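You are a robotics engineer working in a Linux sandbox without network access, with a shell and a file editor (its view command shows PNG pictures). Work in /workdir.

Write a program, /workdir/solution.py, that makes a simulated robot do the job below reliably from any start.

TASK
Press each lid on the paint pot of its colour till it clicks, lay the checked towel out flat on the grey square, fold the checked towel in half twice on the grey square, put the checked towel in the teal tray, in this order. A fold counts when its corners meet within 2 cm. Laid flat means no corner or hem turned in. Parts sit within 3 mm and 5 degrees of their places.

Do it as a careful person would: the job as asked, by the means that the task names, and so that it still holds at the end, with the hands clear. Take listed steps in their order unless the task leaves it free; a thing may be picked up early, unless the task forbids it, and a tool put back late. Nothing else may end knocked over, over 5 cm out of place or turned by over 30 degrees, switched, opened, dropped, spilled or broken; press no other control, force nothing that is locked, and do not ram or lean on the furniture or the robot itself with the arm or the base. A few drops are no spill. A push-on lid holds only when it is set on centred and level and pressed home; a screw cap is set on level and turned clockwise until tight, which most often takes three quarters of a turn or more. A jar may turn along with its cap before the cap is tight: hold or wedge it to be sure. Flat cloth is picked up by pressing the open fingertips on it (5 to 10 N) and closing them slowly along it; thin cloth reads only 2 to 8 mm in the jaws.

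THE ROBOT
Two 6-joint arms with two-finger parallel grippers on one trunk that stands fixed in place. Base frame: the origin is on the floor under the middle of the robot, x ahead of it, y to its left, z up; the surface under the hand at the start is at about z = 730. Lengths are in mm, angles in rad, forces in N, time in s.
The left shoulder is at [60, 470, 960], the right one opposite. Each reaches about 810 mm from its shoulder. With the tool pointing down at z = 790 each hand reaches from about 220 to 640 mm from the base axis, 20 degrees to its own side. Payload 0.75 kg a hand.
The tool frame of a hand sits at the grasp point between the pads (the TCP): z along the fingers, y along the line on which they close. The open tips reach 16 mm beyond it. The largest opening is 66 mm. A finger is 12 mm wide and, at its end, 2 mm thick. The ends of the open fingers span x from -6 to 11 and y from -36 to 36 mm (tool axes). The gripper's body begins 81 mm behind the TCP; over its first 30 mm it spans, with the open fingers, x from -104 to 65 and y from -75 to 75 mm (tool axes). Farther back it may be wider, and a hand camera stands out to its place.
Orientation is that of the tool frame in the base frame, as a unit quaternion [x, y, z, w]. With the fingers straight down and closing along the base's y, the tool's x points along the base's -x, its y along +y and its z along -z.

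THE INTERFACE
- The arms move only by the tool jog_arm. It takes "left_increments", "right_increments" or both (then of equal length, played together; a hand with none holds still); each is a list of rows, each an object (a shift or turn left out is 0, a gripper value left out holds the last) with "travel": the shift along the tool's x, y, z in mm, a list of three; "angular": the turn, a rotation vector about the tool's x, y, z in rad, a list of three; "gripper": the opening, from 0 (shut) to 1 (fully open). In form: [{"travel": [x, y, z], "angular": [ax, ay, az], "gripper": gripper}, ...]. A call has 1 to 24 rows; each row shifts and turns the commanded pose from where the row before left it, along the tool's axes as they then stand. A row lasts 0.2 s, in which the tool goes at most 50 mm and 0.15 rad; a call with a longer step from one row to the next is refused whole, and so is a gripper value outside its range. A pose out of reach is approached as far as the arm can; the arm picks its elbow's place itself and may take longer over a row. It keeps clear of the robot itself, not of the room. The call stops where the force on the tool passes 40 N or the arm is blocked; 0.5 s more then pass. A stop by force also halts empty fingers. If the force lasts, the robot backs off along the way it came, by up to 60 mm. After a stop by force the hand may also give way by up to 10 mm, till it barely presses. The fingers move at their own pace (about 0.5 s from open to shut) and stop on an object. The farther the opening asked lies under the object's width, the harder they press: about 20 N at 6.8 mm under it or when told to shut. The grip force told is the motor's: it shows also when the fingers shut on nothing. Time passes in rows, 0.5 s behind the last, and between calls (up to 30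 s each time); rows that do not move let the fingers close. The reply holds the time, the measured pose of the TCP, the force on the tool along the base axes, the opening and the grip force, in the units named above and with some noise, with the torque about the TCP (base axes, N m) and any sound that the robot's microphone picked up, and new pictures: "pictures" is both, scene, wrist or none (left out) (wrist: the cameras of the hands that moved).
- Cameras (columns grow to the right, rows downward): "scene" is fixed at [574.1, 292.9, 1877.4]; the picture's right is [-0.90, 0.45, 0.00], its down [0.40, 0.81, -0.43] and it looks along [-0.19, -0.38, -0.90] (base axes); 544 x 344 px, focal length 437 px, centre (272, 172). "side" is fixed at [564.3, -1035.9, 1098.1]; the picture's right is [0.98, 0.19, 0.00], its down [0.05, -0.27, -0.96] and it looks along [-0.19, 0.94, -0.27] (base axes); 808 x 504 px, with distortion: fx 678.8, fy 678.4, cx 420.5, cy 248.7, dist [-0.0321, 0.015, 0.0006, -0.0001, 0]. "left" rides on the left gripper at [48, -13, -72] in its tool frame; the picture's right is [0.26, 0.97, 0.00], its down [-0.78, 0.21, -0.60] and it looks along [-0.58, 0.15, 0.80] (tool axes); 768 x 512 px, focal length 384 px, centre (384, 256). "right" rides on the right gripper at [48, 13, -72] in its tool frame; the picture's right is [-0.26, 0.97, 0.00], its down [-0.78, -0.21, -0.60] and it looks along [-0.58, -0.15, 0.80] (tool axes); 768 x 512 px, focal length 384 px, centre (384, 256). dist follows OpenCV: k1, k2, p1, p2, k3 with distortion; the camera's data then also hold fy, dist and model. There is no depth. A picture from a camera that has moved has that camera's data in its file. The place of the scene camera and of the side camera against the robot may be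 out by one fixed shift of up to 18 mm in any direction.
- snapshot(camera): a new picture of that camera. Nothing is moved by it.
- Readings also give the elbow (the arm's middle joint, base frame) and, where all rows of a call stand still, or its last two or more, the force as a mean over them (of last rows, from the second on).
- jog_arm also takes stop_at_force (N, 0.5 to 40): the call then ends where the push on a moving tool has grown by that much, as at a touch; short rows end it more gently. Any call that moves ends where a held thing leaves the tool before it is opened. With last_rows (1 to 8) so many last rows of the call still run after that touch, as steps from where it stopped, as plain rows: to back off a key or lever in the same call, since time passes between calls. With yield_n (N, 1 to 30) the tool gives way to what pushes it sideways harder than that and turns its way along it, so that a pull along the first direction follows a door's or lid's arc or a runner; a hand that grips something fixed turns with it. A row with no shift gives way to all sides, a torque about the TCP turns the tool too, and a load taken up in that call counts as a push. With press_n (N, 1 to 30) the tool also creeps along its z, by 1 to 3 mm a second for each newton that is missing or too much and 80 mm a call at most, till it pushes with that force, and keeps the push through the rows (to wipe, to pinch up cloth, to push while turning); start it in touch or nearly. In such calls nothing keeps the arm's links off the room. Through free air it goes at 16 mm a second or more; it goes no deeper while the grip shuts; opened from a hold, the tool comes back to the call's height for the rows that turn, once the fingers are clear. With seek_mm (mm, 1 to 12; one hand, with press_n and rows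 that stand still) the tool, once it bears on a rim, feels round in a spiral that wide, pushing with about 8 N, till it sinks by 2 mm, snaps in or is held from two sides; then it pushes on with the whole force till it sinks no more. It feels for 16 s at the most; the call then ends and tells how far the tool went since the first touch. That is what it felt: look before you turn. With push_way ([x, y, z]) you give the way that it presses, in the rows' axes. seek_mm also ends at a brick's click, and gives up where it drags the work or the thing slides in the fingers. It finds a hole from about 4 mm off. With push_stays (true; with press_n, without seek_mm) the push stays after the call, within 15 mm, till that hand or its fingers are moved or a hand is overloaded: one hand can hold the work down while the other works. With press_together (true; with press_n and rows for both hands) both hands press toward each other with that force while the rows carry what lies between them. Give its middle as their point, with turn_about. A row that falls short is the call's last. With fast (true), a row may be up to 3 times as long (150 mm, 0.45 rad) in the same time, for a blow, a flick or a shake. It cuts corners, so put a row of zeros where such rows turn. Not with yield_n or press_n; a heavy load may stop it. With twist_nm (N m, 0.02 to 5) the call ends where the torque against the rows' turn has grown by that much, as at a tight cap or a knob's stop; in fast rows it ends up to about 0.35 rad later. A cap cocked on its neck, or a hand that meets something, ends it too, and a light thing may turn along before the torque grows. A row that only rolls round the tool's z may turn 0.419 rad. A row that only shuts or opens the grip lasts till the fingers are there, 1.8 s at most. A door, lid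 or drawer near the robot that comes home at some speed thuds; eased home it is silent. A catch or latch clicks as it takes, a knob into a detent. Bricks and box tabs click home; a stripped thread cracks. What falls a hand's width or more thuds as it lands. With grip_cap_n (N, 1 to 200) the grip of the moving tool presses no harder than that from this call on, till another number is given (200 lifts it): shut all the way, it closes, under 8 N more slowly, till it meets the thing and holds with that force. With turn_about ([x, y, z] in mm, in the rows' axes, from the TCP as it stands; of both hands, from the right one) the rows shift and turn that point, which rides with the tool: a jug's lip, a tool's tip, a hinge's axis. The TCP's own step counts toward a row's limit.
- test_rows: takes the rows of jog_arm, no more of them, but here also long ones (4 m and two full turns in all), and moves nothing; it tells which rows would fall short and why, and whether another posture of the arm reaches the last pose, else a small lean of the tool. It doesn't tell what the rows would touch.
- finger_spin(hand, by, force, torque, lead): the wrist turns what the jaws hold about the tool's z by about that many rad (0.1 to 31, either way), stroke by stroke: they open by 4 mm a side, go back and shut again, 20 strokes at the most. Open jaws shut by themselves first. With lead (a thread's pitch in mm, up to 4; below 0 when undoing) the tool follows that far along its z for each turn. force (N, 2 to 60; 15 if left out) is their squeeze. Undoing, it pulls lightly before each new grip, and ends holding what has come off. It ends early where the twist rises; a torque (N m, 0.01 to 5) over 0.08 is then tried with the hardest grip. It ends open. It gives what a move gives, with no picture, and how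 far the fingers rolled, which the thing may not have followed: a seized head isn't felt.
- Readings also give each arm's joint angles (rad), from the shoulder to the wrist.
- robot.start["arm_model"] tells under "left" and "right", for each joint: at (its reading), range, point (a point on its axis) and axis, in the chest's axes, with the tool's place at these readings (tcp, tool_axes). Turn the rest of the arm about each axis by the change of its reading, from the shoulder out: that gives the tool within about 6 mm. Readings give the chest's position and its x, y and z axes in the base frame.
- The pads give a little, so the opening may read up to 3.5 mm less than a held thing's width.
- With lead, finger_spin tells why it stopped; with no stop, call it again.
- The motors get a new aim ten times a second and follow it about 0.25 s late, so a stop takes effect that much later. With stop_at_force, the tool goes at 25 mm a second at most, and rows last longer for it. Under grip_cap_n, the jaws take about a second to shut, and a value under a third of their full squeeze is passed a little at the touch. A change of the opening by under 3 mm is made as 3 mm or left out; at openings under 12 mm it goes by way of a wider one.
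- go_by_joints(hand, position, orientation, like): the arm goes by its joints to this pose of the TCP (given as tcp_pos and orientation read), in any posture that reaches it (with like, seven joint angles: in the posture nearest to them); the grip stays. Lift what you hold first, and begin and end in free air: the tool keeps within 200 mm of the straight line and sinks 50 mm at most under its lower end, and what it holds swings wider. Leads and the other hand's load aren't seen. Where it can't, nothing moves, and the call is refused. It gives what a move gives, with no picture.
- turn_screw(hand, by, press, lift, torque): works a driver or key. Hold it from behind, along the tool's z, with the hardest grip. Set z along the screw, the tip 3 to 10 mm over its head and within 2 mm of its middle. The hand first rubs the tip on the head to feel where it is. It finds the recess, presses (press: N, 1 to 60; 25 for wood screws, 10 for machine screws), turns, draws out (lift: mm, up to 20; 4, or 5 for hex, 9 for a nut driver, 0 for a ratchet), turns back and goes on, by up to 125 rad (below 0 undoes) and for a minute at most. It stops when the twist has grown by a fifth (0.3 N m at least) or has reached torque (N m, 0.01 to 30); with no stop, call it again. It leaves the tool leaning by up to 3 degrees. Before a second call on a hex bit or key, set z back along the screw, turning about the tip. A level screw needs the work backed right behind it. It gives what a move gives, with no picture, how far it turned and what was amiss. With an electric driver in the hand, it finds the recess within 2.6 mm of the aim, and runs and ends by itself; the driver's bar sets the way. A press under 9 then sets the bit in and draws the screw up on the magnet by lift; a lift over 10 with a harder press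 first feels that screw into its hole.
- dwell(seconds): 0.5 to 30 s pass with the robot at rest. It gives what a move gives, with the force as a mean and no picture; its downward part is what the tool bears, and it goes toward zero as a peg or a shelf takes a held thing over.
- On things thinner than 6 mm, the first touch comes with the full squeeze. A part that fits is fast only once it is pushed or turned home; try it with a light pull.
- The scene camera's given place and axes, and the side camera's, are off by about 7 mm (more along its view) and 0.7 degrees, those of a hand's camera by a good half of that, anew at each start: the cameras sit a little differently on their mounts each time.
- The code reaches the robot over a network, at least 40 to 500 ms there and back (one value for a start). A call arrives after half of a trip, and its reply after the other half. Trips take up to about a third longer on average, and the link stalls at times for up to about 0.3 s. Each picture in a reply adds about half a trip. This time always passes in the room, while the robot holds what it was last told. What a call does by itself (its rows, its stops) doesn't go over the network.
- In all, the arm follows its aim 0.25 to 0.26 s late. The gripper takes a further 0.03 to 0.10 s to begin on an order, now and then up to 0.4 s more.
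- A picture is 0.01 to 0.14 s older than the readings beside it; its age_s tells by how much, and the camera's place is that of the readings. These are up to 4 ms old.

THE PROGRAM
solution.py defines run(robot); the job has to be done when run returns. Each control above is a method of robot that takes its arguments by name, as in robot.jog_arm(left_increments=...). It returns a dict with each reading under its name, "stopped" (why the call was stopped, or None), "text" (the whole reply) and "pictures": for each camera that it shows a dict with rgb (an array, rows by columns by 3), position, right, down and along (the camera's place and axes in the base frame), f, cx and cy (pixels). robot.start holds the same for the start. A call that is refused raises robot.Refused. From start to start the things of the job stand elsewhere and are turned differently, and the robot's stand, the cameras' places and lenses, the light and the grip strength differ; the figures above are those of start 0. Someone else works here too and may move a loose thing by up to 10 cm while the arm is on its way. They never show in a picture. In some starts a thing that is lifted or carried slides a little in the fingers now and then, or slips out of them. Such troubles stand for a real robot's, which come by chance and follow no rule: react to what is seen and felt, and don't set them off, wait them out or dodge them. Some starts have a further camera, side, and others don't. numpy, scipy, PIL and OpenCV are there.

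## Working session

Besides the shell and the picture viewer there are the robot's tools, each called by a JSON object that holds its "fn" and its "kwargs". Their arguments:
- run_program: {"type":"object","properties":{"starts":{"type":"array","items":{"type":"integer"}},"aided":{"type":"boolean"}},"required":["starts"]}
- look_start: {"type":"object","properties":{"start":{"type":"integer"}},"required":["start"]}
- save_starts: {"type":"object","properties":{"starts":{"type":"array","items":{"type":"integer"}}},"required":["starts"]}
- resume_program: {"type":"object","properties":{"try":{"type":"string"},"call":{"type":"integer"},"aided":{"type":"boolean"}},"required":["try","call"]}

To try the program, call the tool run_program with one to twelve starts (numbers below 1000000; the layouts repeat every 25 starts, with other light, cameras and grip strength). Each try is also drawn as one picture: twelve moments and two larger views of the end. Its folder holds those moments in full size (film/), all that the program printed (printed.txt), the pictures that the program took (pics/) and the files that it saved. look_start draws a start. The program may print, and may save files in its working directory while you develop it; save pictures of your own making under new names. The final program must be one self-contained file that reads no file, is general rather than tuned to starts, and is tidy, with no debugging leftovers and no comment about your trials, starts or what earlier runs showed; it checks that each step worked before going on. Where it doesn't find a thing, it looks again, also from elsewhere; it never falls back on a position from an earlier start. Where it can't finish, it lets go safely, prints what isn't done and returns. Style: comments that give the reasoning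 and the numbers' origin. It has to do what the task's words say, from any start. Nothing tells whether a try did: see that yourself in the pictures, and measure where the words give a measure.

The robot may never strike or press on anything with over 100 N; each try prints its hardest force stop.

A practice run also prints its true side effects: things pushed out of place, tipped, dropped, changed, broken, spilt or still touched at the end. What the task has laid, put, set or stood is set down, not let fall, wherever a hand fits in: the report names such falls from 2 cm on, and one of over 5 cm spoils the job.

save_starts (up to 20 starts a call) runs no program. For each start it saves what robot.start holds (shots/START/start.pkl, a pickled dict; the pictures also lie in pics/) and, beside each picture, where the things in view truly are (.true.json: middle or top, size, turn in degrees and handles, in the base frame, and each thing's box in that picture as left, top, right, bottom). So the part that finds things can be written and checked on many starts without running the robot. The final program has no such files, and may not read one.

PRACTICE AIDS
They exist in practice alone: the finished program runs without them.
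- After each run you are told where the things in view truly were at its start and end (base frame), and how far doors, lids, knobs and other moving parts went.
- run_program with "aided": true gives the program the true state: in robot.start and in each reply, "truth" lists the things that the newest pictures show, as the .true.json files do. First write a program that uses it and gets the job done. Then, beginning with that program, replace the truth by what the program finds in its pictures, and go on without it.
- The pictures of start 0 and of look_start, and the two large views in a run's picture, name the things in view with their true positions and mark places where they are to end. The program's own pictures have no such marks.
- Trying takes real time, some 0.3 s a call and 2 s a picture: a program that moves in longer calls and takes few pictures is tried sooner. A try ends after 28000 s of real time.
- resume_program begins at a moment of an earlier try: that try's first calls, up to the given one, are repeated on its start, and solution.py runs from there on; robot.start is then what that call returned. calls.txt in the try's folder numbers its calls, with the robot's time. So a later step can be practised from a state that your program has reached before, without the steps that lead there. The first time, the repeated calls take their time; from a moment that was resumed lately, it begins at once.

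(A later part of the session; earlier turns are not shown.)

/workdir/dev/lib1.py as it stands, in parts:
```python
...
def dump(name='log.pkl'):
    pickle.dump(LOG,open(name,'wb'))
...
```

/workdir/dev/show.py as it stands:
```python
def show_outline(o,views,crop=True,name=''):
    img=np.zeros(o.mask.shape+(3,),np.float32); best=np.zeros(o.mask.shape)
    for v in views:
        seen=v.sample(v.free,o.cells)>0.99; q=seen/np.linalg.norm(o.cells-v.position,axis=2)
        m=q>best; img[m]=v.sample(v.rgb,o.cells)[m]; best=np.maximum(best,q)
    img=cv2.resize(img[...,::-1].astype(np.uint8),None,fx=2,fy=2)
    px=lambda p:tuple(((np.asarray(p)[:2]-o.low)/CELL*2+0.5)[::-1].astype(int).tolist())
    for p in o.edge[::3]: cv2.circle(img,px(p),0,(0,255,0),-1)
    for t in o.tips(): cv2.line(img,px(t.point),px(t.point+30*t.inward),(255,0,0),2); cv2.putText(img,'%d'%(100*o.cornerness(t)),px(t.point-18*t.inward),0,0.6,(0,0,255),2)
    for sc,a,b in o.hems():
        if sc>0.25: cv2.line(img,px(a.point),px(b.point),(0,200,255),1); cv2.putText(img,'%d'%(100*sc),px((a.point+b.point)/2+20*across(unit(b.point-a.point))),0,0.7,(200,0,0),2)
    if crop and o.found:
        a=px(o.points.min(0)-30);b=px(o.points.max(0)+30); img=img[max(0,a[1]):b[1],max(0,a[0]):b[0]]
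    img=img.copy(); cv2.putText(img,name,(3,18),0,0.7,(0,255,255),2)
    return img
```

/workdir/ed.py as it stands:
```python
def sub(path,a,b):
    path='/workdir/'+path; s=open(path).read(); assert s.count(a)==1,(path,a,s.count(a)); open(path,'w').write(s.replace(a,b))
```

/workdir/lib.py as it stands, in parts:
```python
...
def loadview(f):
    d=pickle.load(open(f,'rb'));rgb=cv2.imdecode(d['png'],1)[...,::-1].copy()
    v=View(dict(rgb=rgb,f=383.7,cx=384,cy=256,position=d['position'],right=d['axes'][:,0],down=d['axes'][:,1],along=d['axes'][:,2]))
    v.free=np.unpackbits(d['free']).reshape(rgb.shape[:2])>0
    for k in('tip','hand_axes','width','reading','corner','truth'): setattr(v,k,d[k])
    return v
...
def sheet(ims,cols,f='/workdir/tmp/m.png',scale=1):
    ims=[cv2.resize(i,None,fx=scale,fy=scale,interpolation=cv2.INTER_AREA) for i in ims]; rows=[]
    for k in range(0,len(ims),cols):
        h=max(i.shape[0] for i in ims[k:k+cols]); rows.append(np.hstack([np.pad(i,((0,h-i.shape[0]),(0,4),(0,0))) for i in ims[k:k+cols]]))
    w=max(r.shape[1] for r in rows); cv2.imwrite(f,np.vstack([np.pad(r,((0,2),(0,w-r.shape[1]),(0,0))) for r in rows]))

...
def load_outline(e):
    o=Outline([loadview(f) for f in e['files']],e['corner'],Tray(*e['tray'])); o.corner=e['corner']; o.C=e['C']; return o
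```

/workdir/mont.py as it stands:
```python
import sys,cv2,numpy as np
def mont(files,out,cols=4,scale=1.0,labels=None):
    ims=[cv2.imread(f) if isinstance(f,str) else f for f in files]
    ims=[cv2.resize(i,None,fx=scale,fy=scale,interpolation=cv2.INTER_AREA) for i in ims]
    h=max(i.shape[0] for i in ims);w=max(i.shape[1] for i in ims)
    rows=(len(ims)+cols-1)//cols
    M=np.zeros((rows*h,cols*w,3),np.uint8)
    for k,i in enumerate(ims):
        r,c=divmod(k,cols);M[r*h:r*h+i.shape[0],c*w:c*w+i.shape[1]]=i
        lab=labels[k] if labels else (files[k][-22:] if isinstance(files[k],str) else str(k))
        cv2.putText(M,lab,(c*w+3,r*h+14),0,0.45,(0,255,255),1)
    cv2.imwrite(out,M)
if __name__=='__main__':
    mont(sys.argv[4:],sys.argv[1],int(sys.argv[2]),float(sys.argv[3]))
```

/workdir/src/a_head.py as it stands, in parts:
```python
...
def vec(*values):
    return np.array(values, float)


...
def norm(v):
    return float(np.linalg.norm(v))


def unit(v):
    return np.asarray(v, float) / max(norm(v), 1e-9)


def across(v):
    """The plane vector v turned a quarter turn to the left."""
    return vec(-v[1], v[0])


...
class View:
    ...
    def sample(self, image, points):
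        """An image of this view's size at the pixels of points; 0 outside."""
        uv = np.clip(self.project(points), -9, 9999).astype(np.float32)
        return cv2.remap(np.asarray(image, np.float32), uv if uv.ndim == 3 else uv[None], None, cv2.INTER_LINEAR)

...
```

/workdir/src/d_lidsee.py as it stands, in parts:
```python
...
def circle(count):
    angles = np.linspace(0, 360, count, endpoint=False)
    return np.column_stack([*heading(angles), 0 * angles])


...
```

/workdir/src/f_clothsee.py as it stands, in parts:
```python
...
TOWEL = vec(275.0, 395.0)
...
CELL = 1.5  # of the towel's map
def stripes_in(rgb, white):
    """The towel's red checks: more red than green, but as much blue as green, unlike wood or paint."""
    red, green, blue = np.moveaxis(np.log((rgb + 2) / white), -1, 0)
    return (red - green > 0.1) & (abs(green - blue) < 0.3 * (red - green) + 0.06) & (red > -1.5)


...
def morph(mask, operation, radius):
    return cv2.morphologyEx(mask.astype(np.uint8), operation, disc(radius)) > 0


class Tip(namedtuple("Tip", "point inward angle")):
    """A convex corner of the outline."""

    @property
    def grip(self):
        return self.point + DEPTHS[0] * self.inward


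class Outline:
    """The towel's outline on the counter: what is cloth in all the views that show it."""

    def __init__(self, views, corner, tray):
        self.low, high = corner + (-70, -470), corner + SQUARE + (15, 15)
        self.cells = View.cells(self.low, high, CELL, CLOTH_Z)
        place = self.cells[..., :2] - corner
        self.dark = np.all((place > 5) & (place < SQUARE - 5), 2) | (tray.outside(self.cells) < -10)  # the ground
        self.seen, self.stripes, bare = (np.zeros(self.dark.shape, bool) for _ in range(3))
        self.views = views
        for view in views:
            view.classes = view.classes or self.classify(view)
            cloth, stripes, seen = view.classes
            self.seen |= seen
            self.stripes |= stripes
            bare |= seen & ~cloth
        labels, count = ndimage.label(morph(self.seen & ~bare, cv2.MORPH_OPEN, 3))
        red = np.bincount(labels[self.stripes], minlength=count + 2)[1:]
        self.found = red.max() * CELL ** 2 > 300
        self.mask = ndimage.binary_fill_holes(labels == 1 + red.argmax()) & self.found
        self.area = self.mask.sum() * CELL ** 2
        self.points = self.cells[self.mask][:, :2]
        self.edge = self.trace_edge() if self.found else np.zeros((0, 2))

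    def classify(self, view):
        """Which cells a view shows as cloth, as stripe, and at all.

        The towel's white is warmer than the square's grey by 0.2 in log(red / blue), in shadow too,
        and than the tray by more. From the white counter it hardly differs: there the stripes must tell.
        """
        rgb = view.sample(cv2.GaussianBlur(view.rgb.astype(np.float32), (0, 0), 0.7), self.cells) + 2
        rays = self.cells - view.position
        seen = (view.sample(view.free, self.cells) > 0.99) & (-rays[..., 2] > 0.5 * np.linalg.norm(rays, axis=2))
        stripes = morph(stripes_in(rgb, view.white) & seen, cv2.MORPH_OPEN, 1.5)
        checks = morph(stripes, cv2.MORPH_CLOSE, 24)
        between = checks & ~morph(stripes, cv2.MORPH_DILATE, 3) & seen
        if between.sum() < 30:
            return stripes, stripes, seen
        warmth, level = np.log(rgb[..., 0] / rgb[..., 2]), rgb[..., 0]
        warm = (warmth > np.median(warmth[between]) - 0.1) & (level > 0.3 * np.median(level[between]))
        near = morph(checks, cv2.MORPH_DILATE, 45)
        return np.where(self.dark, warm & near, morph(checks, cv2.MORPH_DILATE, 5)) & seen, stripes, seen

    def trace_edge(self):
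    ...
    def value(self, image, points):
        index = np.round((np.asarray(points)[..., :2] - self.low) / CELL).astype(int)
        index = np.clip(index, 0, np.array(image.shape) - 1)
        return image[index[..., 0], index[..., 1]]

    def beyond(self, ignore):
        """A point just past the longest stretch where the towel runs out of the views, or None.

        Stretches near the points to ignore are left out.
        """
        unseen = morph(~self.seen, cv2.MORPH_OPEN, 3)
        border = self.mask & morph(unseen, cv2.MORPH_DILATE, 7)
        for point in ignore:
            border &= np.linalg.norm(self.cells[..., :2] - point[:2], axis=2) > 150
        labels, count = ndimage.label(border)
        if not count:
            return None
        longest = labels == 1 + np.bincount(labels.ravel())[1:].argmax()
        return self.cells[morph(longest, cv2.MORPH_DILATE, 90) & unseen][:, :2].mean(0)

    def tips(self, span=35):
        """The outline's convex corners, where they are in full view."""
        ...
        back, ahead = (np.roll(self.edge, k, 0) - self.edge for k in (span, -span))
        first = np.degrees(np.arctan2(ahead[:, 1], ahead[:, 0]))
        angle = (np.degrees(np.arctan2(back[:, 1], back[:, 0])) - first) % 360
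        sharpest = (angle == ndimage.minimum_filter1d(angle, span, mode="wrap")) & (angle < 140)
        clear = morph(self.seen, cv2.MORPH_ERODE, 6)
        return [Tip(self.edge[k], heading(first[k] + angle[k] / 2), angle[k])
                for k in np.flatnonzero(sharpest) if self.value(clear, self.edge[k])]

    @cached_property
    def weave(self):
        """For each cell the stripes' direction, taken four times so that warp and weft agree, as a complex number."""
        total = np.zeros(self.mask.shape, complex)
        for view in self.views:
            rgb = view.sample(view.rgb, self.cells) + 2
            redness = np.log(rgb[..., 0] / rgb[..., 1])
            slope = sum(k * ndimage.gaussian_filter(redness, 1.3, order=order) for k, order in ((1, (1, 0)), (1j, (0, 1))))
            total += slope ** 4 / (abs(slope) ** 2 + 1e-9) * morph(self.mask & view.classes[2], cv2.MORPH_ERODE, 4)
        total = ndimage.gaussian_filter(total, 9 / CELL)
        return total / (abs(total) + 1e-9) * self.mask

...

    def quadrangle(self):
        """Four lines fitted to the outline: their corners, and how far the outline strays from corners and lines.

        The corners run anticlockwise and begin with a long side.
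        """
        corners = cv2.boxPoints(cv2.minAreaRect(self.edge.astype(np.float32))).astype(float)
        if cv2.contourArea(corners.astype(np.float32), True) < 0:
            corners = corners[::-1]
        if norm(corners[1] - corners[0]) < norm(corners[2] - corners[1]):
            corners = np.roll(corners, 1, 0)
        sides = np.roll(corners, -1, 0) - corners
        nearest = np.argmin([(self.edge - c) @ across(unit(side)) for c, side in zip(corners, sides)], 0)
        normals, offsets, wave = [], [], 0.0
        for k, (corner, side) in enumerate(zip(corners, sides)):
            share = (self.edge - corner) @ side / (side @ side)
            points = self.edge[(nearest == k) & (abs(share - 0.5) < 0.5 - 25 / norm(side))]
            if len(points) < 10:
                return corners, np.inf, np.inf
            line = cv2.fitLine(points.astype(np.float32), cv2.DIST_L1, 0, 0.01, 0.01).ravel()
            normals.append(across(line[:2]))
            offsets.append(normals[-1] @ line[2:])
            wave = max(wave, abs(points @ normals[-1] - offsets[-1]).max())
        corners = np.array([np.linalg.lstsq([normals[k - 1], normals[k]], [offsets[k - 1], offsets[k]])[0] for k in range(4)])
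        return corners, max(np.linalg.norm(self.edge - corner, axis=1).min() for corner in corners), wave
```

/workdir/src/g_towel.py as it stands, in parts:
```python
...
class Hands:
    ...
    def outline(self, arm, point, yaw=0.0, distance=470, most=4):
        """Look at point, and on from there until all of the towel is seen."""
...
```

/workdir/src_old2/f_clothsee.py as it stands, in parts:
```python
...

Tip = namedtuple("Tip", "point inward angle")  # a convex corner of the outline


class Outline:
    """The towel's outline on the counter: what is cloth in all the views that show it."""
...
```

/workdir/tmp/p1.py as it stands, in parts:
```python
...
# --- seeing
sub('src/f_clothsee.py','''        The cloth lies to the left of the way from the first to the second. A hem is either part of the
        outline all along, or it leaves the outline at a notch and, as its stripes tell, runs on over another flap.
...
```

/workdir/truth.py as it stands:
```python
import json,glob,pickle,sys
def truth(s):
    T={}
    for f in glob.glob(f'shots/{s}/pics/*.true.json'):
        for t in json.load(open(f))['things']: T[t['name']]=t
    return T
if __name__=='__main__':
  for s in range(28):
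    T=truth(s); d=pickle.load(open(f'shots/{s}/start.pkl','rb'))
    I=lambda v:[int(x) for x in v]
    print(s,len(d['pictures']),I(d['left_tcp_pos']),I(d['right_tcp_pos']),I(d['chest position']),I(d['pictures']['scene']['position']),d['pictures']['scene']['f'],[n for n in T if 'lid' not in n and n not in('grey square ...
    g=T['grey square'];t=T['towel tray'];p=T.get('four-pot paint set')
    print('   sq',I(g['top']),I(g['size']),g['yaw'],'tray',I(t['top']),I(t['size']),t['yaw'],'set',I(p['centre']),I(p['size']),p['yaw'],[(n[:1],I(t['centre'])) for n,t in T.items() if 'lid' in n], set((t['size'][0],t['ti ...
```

View /workdir/tmp/m.png

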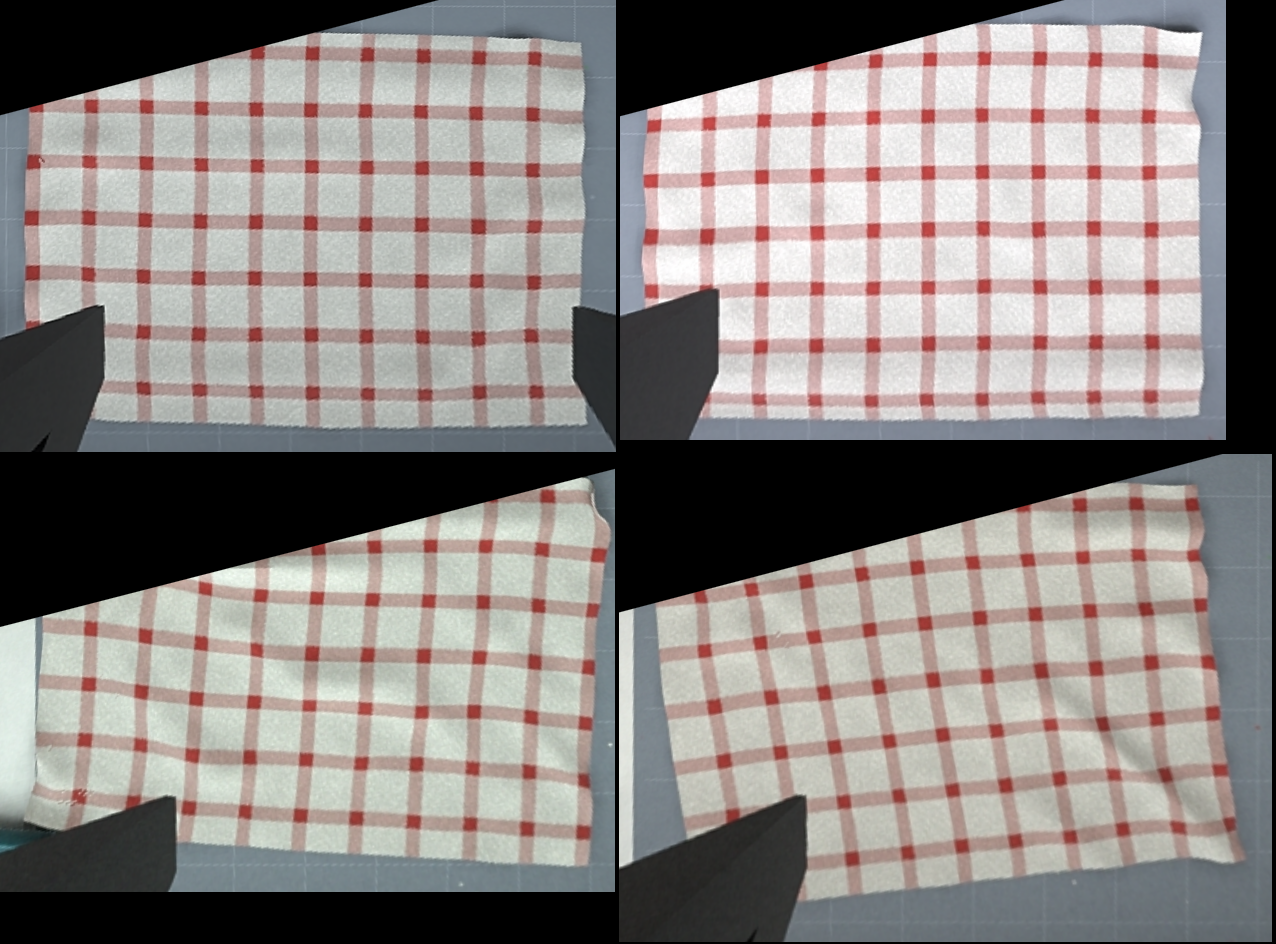

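```bash
cd /workdir; cat > src/f_checks.py <<'EOF'
# ---------------------------------------------------------------- reading the towel's checks

PITCH = 39.5
# How far the stripes run on past their last crossing. The two ends of a stripe differ, and those at the
# short hems differ from those at the long ones: so they tell a corner from a fold, and its hems apart.
AT_SHORT_HEM, AT_LONG_HEM = vec(5, 34.5), vec(13, 25)


class Corner(namedtuple("Corner", "point along side hem error")):
    """A true corner of the towel, with the directions of its long and its short hem.

    hem holds points of the long hem as far as it lies open, and error by how many mm the margins are off.
    """

    @property
    def inward(self):
        return unit(self.along + self.side)


class Checks:
    """The crossings of the stripes in a map of the towel, and what they tell of its top layer."""

    def __init__(self, outline):
        self.value, self.seen = outline.value, outline.seen
        # log(red / green) is 0 for the white, 0.16 for a stripe and 0.9 for a crossing, in sun and shadow alike.
        redness = ndimage.gaussian_filter(outline.redness * morph(outline.mask, cv2.MORPH_DILATE, 4), 0.7)
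        self.stripes = redness > 0.08
        labels, count = ndimage.label(redness > 0.45)
        large = 1 + np.flatnonzero(np.bincount(labels.ravel(), minlength=count + 1)[1:] * CELL ** 2 > 20)
        self.points = outline.low + CELL * np.reshape(ndimage.center_of_mass(redness, labels, large), (-1, 2))
        self.links = [[other for other in self.points if self.linked(point, other)] for point in self.points]

    def linked(self, first, second):
        """Whether a stripe, straight or a little bowed, joins two crossings."""
        if not 22 < norm(second - first) < 48:
            return False
        share = np.linspace(0.15, 0.85, 15)[:, None]
        paths = [first + share * (second - first) + bow * share * (1 - share) * across(second - first) for bow in (0, -0.3, 0.3)]
        return self.value(self.stripes, paths).all(1).any()

    def row(self, point, step):
        """The crossings from point on along one stripe, as far as it goes on in the same layer."""
        row = [point]
        while len(row) < 10:
            links = self.links[np.linalg.norm(self.points - row[-1], axis=1).argmin()]
            ahead = [other for other in links if unit(other - row[-1]) @ unit(step) > 0.93]
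            if not ahead:
                break
            step = ahead[0] - row[-1]
            row.append(ahead[0])
        return np.array(row)

    def margin(self, point, way):
        """How far the stripe runs on from a crossing; very far if its end is hidden."""
        path = point + np.outer(np.arange(0, 46, 0.5), way)
        band = self.value(self.stripes, path[:, None] + np.outer((-2, 0, 2), across(way))).any(1)
        end = np.r_[band, False].argmin()
        return end / 2 if self.value(self.seen, point + (end / 2 + 4) * way) else 99.0

    def corners(self):
        """The true corners that lie open, the surest first."""
        found = []
        for point, links in zip(self.points, self.links):
            for first, second in permutations(links, 2):
                along, side = unit(first - point), unit(second - point)
                if abs(along @ side) > 0.35:
                    continue
                short, long = (vec(self.margin(point, -way), self.margin(other, -way))
                               for way, other in ((along, second), (side, first)))
                errors = [abs(margins[:, None] - true).mean(0) for margins, true in ((short, AT_SHORT_HEM), (long, AT_LONG_HEM))]
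                error = sum(map(min, errors))
                if error < 11:
                    hem = self.row(point, along) - long.mean() * side
                    found.append(Corner(hem[0] - short.mean() * along, along, side, hem, error))
        found.sort(key=lambda corner: corner.error - 9 * (len(corner.hem) > 7))  # the short hems have only 7 stripes
        return [corner for k, corner in enumerate(found) if all(norm(corner.point - other.point) > 25 for other in found[:k])]
EOF
python3 - <<'EOF'
import sys; sys.path.insert(0,'/workdir')
from ed import sub
sub('src/f_clothsee.py','''        self.views = views
        for view in views:
            view.classes = view.classes or self.classify(view)
            cloth, stripes, seen = view.classes
''','''        self.views, self.redness = views, np.zeros(self.dark.shape)
        for view in views:
            view.classes = view.classes or self.classify(view)
            cloth, stripes, seen, redness = view.classes
            self.redness = np.where(self.seen, self.redness, redness)
''')
sub('src/f_clothsee.py','''            return stripes, stripes, seen
''','''            return stripes, stripes, seen, 0.0
''')
sub('src/f_clothsee.py','''        return np.where(self.dark, warm & near, morph(checks, cv2.MORPH_DILATE, 5)) & seen, stripes, seen
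''','''        redness = np.log(rgb[..., 0] / rgb[..., 1])
        redness = (redness - np.median(redness[between])) * (stripes_in(rgb, view.white) | self.dark)
        return np.where(self.dark, warm & near, morph(checks, cv2.MORPH_DILATE, 5)) & seen, stripes, seen, redness
''')
EOF
cat > tmp/cache74b.py <<'EOF'
import sys; sys.path.insert(0,'/workdir')
from lib import *
from multiprocessing import Pool
idx=pickle.load(open(sys.argv[1],'rb'))
def one(n):
    o=load_outline(idx[n])
    if not o.found: return n,None
    img=np.zeros(o.mask.shape+(3,),np.uint8); done=np.zeros(o.mask.shape,bool)
    for v in o.views:
        m=v.classes[2]&~done; img[m]=v.sample(v.rgb,o.cells)[m]; done|=m
    a=np.maximum(((o.points.min(0)-45-o.low)/CELL).astype(int),0); b=((o.points.max(0)+45-o.low)/CELL).astype(int); s=np.s_[a[0]:b[0],a[1]:b[1]]
    return n,dict(low=o.low+CELL*a,mask=o.mask[s],seen=o.seen[s],redness=o.redness[s].astype(np.float32),img=img[s],edge=o.edge,area=o.area,C=o.C,corner=o.corner,nviews=len(o.views),height=o.views[0].position[2]-730)
with Pool(2) as p: out={n:d for n,d in p.map(one,list(idx)) if d}
pickle.dump(out,open(sys.argv[2],'wb')); print(len(out))
EOF
time python3 tmp/cache74b.py tmp/idx74.pkl tmp/o74.pkl
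cat >> lib.py <<'EOF'
def cached(f):
    for n,d in pickle.load(open(f,'rb')).items():
        o=Outline.__new__(Outline); o.__dict__=d; yield n,o
def draw_checks(o,name='',truth=True):
    ch=Checks(o); img=cv2.resize(o.img[...,::-1],None,fx=2,fy=2); px=lambda p:tuple(((np.asarray(p)[:2]-o.low)/CELL*2+0.5)[::-1].astype(int).tolist())
    for p,ls in zip(ch.points,ch.links):
        for q in ls: cv2.line(img,px(p),px(q),(120,60,0),1)
    for c in ch.corners():
        cv2.polylines(img,[np.array([px(p) for p in [c.point,*c.hem]])],False,(0,200,0),4); cv2.circle(img,px(c.point),8,(255,0,0),-1); cv2.putText(img,'%.0f'%c.error,px(c.point+35*c.inward),0,1.1,(255,0,0),3)
    if truth and o.C is not None:
        for k,c in enumerate(o.C): cv2.putText(img,str(k),(px(c)[0]-8,px(c)[1]+8),0,0.9,(0,255,255),2)
    cv2.putText(img,name,(3,22),0,0.9,(0,255,255),2); return img
EOF
cat > tmp/ck1.py <<'EOF'
import sys; sys.path.insert(0,'/workdir')
from lib import *
ims=[]; rec=[]
for n,o in cached('tmp/o74.pkl'):
    if o.C is None: continue
    for c in Checks(o).corners():
        d=np.linalg.norm(o.C[:,:2]-c.point,axis=1); rec.append((c.error,d.min(),len(c.hem)))
    if o.height>400 and o.area>0.44*TOWEL.prod(): ims.append(draw_checks(o,n[3:]))
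rec=np.array(rec)
for lo in range(0,11): m=(rec[:,0]>=lo)&(rec[:,0]<lo+1); print(lo,m.sum(),(rec[m,1]<15).sum())
print(len(ims)); sheet(ims[:35],7,scale=0.42)
EOF
time python3 tmp/ck1.py
```

```text
326
0 8 8
1 27 23
2 55 54
3 70 65
4 48 30
5 45 24
6 33 4
7 47 10
8 55 12
9 54 6
10 68 10
66
real	0m37.185s
user	1m8.001s
sys	0m2.696s

real	0m16.279s
user	0m15.767s
sys	0m0.390s
```

View /workdir/tmp/m.png

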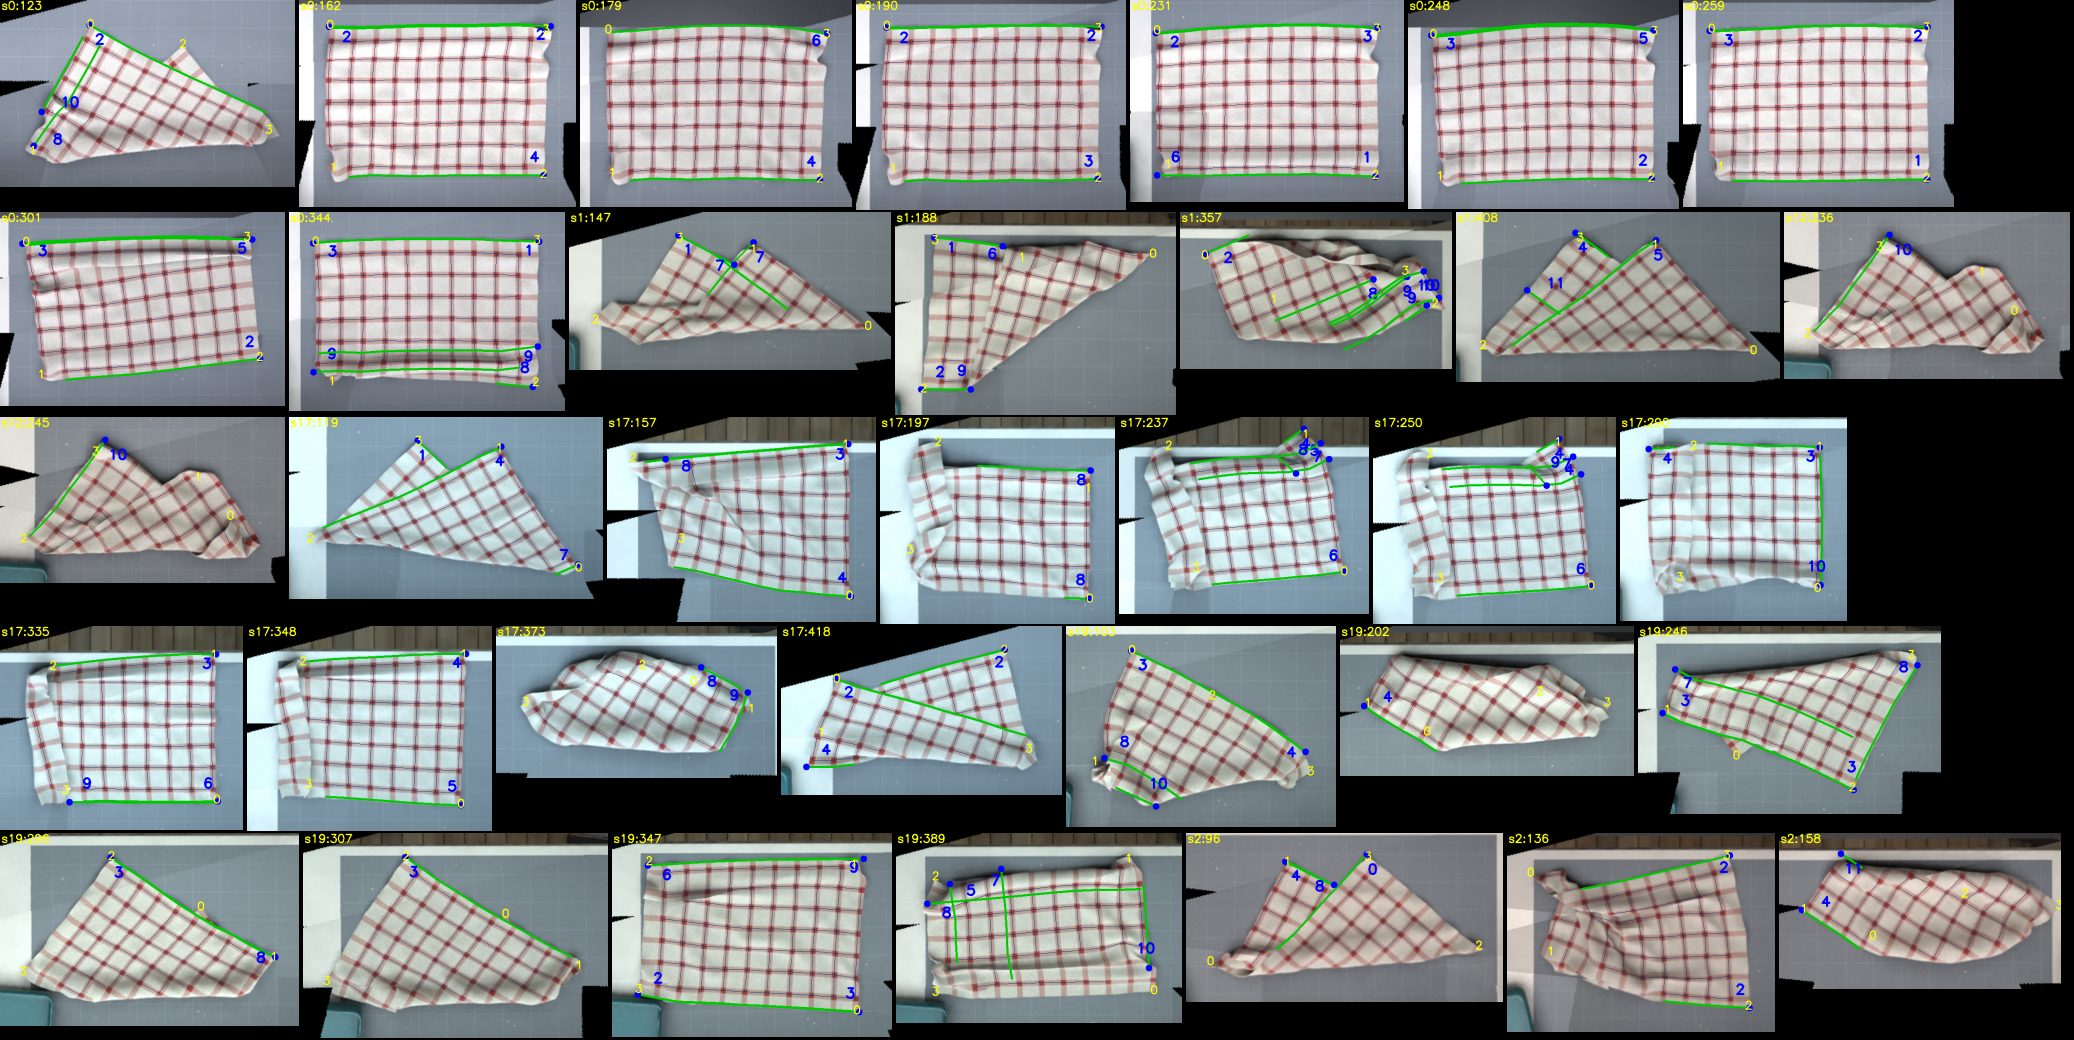

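```bash
cd /workdir; cat > tmp/ck2.py <<'EOF'
import sys; sys.path.insert(0,'/workdir')
from lib import *
rec=[]; tot=0
for n,o in cached('tmp/o74.pkl'):
    if o.C is None: continue
    ch=Checks(o)
    for c in ch.corners():
        d=np.linalg.norm(o.C[:,:2]-c.point,axis=1)
        p=ch.points[np.linalg.norm(ch.points-c.hem[0]-12*c.side,axis=1).argmin()]
        out=np.mean(~o.value(o.mask,[c.point-10*c.along+k*c.side for k in(0,15,30,45)]+[c.point-10*c.side+k*c.along for k in(0,15,30,45)]))
        rec.append((c.error,d.min(),len(c.hem),ch.margin(p,-c.along),ch.margin(p,-c.side),out,o.height,*((c.point-o.C[d.argmin(),:2])@np.array([c.along,c.side]).T)))
rec=np.array(rec); good=(rec[:,1]<12)&(rec[:,0]<6)
for far in (0,1):
  g=good&((rec[:,6]>380)==far)
  for k,cut in((3,20),(4,19)):
    for m in(rec[:,k]<cut,rec[:,k]>=cut): print(far,k,(g&m).sum(),np.percentile(rec[g&m,k],[10,50,90]))
print('offset',np.median(rec[good,7:9],0))
for lo in range(0,11):
    m=(rec[:,0]>=lo)&(rec[:,0]<lo+1); o=rec[:,5]>0.8; print(lo,'outline',(m&o).sum(),(rec[m&o,1]<15).sum(),'inner',(m&~o).sum(),(rec[m&~o,1]<15).sum())
EOF
python3 tmp/ck2.py
```

```text
0 3 44 [6.2 7.  7.5]
0 3 36 [32.2 34.  36.5]
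0 4 29 [13.5 15.  15.5]
0 4 51 [23.  25.  25.5]
1 3 61 [6.5 7.5 7.5]
1 3 62 [32. 34. 35.]
1 4 55 [13.  14.5 15.5]
1 4 68 [21.5 24.  25.5]
offset [-1.9 -1. ]
0 outline 8 8 inner 0 0
1 outline 27 23 inner 0 0
2 outline 55 54 inner 0 0
3 outline 67 65 inner 3 0
4 outline 35 30 inner 13 0
5 outline 31 23 inner 14 1
6 outline 14 4 inner 19 0
7 outline 20 9 inner 27 1
8 outline 21 10 inner 34 2
9 outline 11 3 inner 43 3
10 outline 19 8 inner 49 2
```

```bash
cd /workdir; cat > src/f_checks.py <<'EOF'
# ---------------------------------------------------------------- reading the towel's checks

PITCH = 39.5
# How far the stripes run on past their last crossing, at the one end or the other. At the short hems this
# differs from the long ones: so the stripes tell a corner from a fold, and a corner's two hems apart.
AT_SHORT_HEM, AT_LONG_HEM = vec(7.2, 34), vec(14.7, 24.5)


class Corner(namedtuple("Corner", "point along side hem error")):
    """A true corner of the towel, with the directions of its long and its short hem.

    hem holds a point for each stripe as far as the long hem lies open; error is by how much the margins are off.
    """

    @property
    def inward(self):
        return unit(self.along + self.side)


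class Checks:
    """The crossings of the stripes in a map of the towel, and what they tell of its top layer."""

    def __init__(self, outline):
        self.outline = outline
        # log(red / green) is 0 for the white, 0.16 for a stripe and 0.9 for a crossing, in sun and shadow alike.
        redness = ndimage.gaussian_filter(outline.redness * morph(outline.mask, cv2.MORPH_DILATE, 4), 0.7)
        self.stripes = redness > 0.08
        labels, count = ndimage.label(redness > 0.45)
        large = 1 + np.flatnonzero(np.bincount(labels.ravel(), minlength=count + 1)[1:] * CELL ** 2 > 20)
        self.points = outline.low + CELL * np.reshape(ndimage.center_of_mass(redness, labels, large), (-1, 2))
        self.links = [[other for other in self.points if self.linked(point, other)] for point in self.points]

    def linked(self, first, second):
        """Whether a stripe, straight or a little bowed, joins two crossings."""
        step, share = second - first, np.linspace(0.15, 0.85, 15)[:, None]
        return 22 < norm(step) < 48 and any(
            self.outline.value(self.stripes, first + share * (step + bow * (1 - share) * across(step))).all()
            for bow in (0, -0.3, 0.3))

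    def nearest(self, point):
        return np.linalg.norm(self.points - point, axis=1).argmin()

    def row(self, point, way):
        """The crossings from point on along one stripe."""
        row = [point]
        while len(row) < 10:
            ahead = [other for other in self.links[self.nearest(row[-1])] if unit(other - row[-1]) @ way > 0.93]
            if not ahead:
                break
            way = unit(ahead[0] - row[-1])
            row.append(ahead[0])
        return np.array(row)

    def margin(self, point, way):
        """How far the stripe runs on from a crossing; very far if its end is hidden."""
        path = point + np.outer(np.arange(0, 46, 0.5), way)
        band = self.outline.value(self.stripes, path[:, None] + np.outer((-2, 0, 2), across(way))).any(1)
        end = np.r_[band, False].argmin() / 2
        return end if self.outline.value(self.outline.seen, point + (end + 4) * way) else 99.0

    def hem(self, point, along, side):
        """The ends of the stripes along a long hem, as far as these go on ending alike."""
        row = self.row(point, along)
        ways = [-side] + [across(unit(step)) * np.sign(along @ across(side)) for step in np.diff(row, axis=0)]
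        margins = np.array([self.margin(*pair) for pair in zip(row, ways)])
        count = 1 + np.flatnonzero(abs(margins - margins[0]) < 7).max()
        return (row + margins[0] * np.array(ways))[:count]

    @cached_property
    def corners(self):
        """The true corners that lie open on the counter, the surest first."""
        found = []
        for point, links in zip(self.points, self.links):
            for first, second in permutations(links, 2):
                along, side = unit(first - point), unit(second - point)
                if abs(along @ side) > 0.35:
                    continue
                short, long = (vec(self.margin(point, -way), self.margin(other, -way))
                               for way, other in ((along, second), (side, first)))
                error = sum(abs(margins[:, None] - true).mean(0).min()
                            for margins, true in ((short, AT_SHORT_HEM), (long, AT_LONG_HEM)))
                tip = point - short.mean() * along - long.mean() * side
                outside = [tip + length * a - 12 * b for a, b in permutations((along, side)) for length in (0, 15, 30)]
                if error < 7 and not self.outline.covers(outside).any():
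                    found.append(Corner(tip, along, side, self.hem(point, along, side), error))
        found.sort(key=lambda corner: corner.error - 9 * (len(corner.hem) > 7))  # a short hem has only 7 stripes
        return [corner for k, corner in enumerate(found)
                if all(norm(corner.point - other.point) > 25 for other in found[:k])]

    def whole_hems(self):
        """The long hems that lie open from corner to corner, each as its right and its left end."""
        hems = []
        for corner in self.corners:
            if len(corner.hem) >= 9:
                way = unit(corner.hem[-1] - corner.hem[-3])
                end = corner.hem[-1] + way * (TOWEL[1] - norm(corner.hem[0] - corner.point) - PITCH * (len(corner.hem) - 1))
                ends = [other for other in self.corners + [tip for tip in self.outline.tips() if tip.angle > 55]
                        if norm(other.point - end) < 22]
                if ends and all(norm(corner.point - other.point) > 25 for hem in hems for other in hem):
                    hems.append(sorted((corner, ends[0]), key=lambda tip: tip.point[1]))
        return hems

    def halfway(self, guess, way):
        """guess, moved along way to where there is as much cloth on the one side as on the other."""
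        point = self.points[self.nearest(guess)]
        rows = [self.row(point, side * way) for side in (1, -1)]
        ahead, behind = (PITCH * len(row) + AT_LONG_HEM[abs(AT_LONG_HEM - self.margin(row[-1], side * way)).argmin()]
                         for row, side in zip(rows, (1, -1)))
        whole = abs(ahead + behind - 8 * PITCH - AT_LONG_HEM.sum()) < 1
        return guess + whole * ((point - guess) @ way + (ahead - behind) / 2) * way
EOF
python3 - <<'EOF'
import sys,re; sys.path.insert(0,'/workdir')
from ed import sub
s=open('src/f_clothsee.py').read()
a=s.index('    @cached_property\n    def weave'); b=s.index('    def quadrangle')
s=s[:a]+s[b:]
a=s.index('class Tip('); b=s.index('class Outline:')
s=s[:a]+'Tip = namedtuple("Tip", "point inward angle")  # a convex corner of the outline\n\n\n'+s[b:]
s=s.replace('''    def beyond(self, ignore):''','''    def covers(self, points):
        return self.value(self.mask, points)

    @cached_property
    def checks(self):
        return Checks(self)

    def beyond(self, ignore):''')
s=s.replace('self.views, self.redness = views, np.zeros(self.dark.shape)','self.redness = np.zeros(self.dark.shape)')
open('src/f_clothsee.py','w').write(s)
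import os; os.rename('src/f_checks.py','src/f_clothsee2.py')
sub('lib.py','for c in ch.corners():','for c in ch.corners:')
sub('lib.py',"    if truth and o.C","    for a,b in ch.whole_hems(): cv2.line(img,px(a.point+20*a.inward),px(b.point+20*b.inward),(255,0,255),3)\n    if truth and o.C")
sub('lib.py',"o.corner=e['corner']; o.C","o.views=vs; o.corner=e['corner']; o.C")
sub('lib.py',"o=Outline([loadview(f) for f in e['files']],","vs=[loadview(f) for f in e['files']]; o=Outline(vs,")
sub('tmp/ck1.py','.corners()','.corners'); sub('tmp/ck1.py','ims[:35],7,scale=0.42','ims[22:],8,scale=0.38')
EOF
python3 tmp/ck1.py
```

```text
0 56 53
1 86 85
2 34 31
3 24 18
4 24 20
5 16 8
6 10 6
7 0 0
8 0 0
9 0 0
10 0 0
66
```

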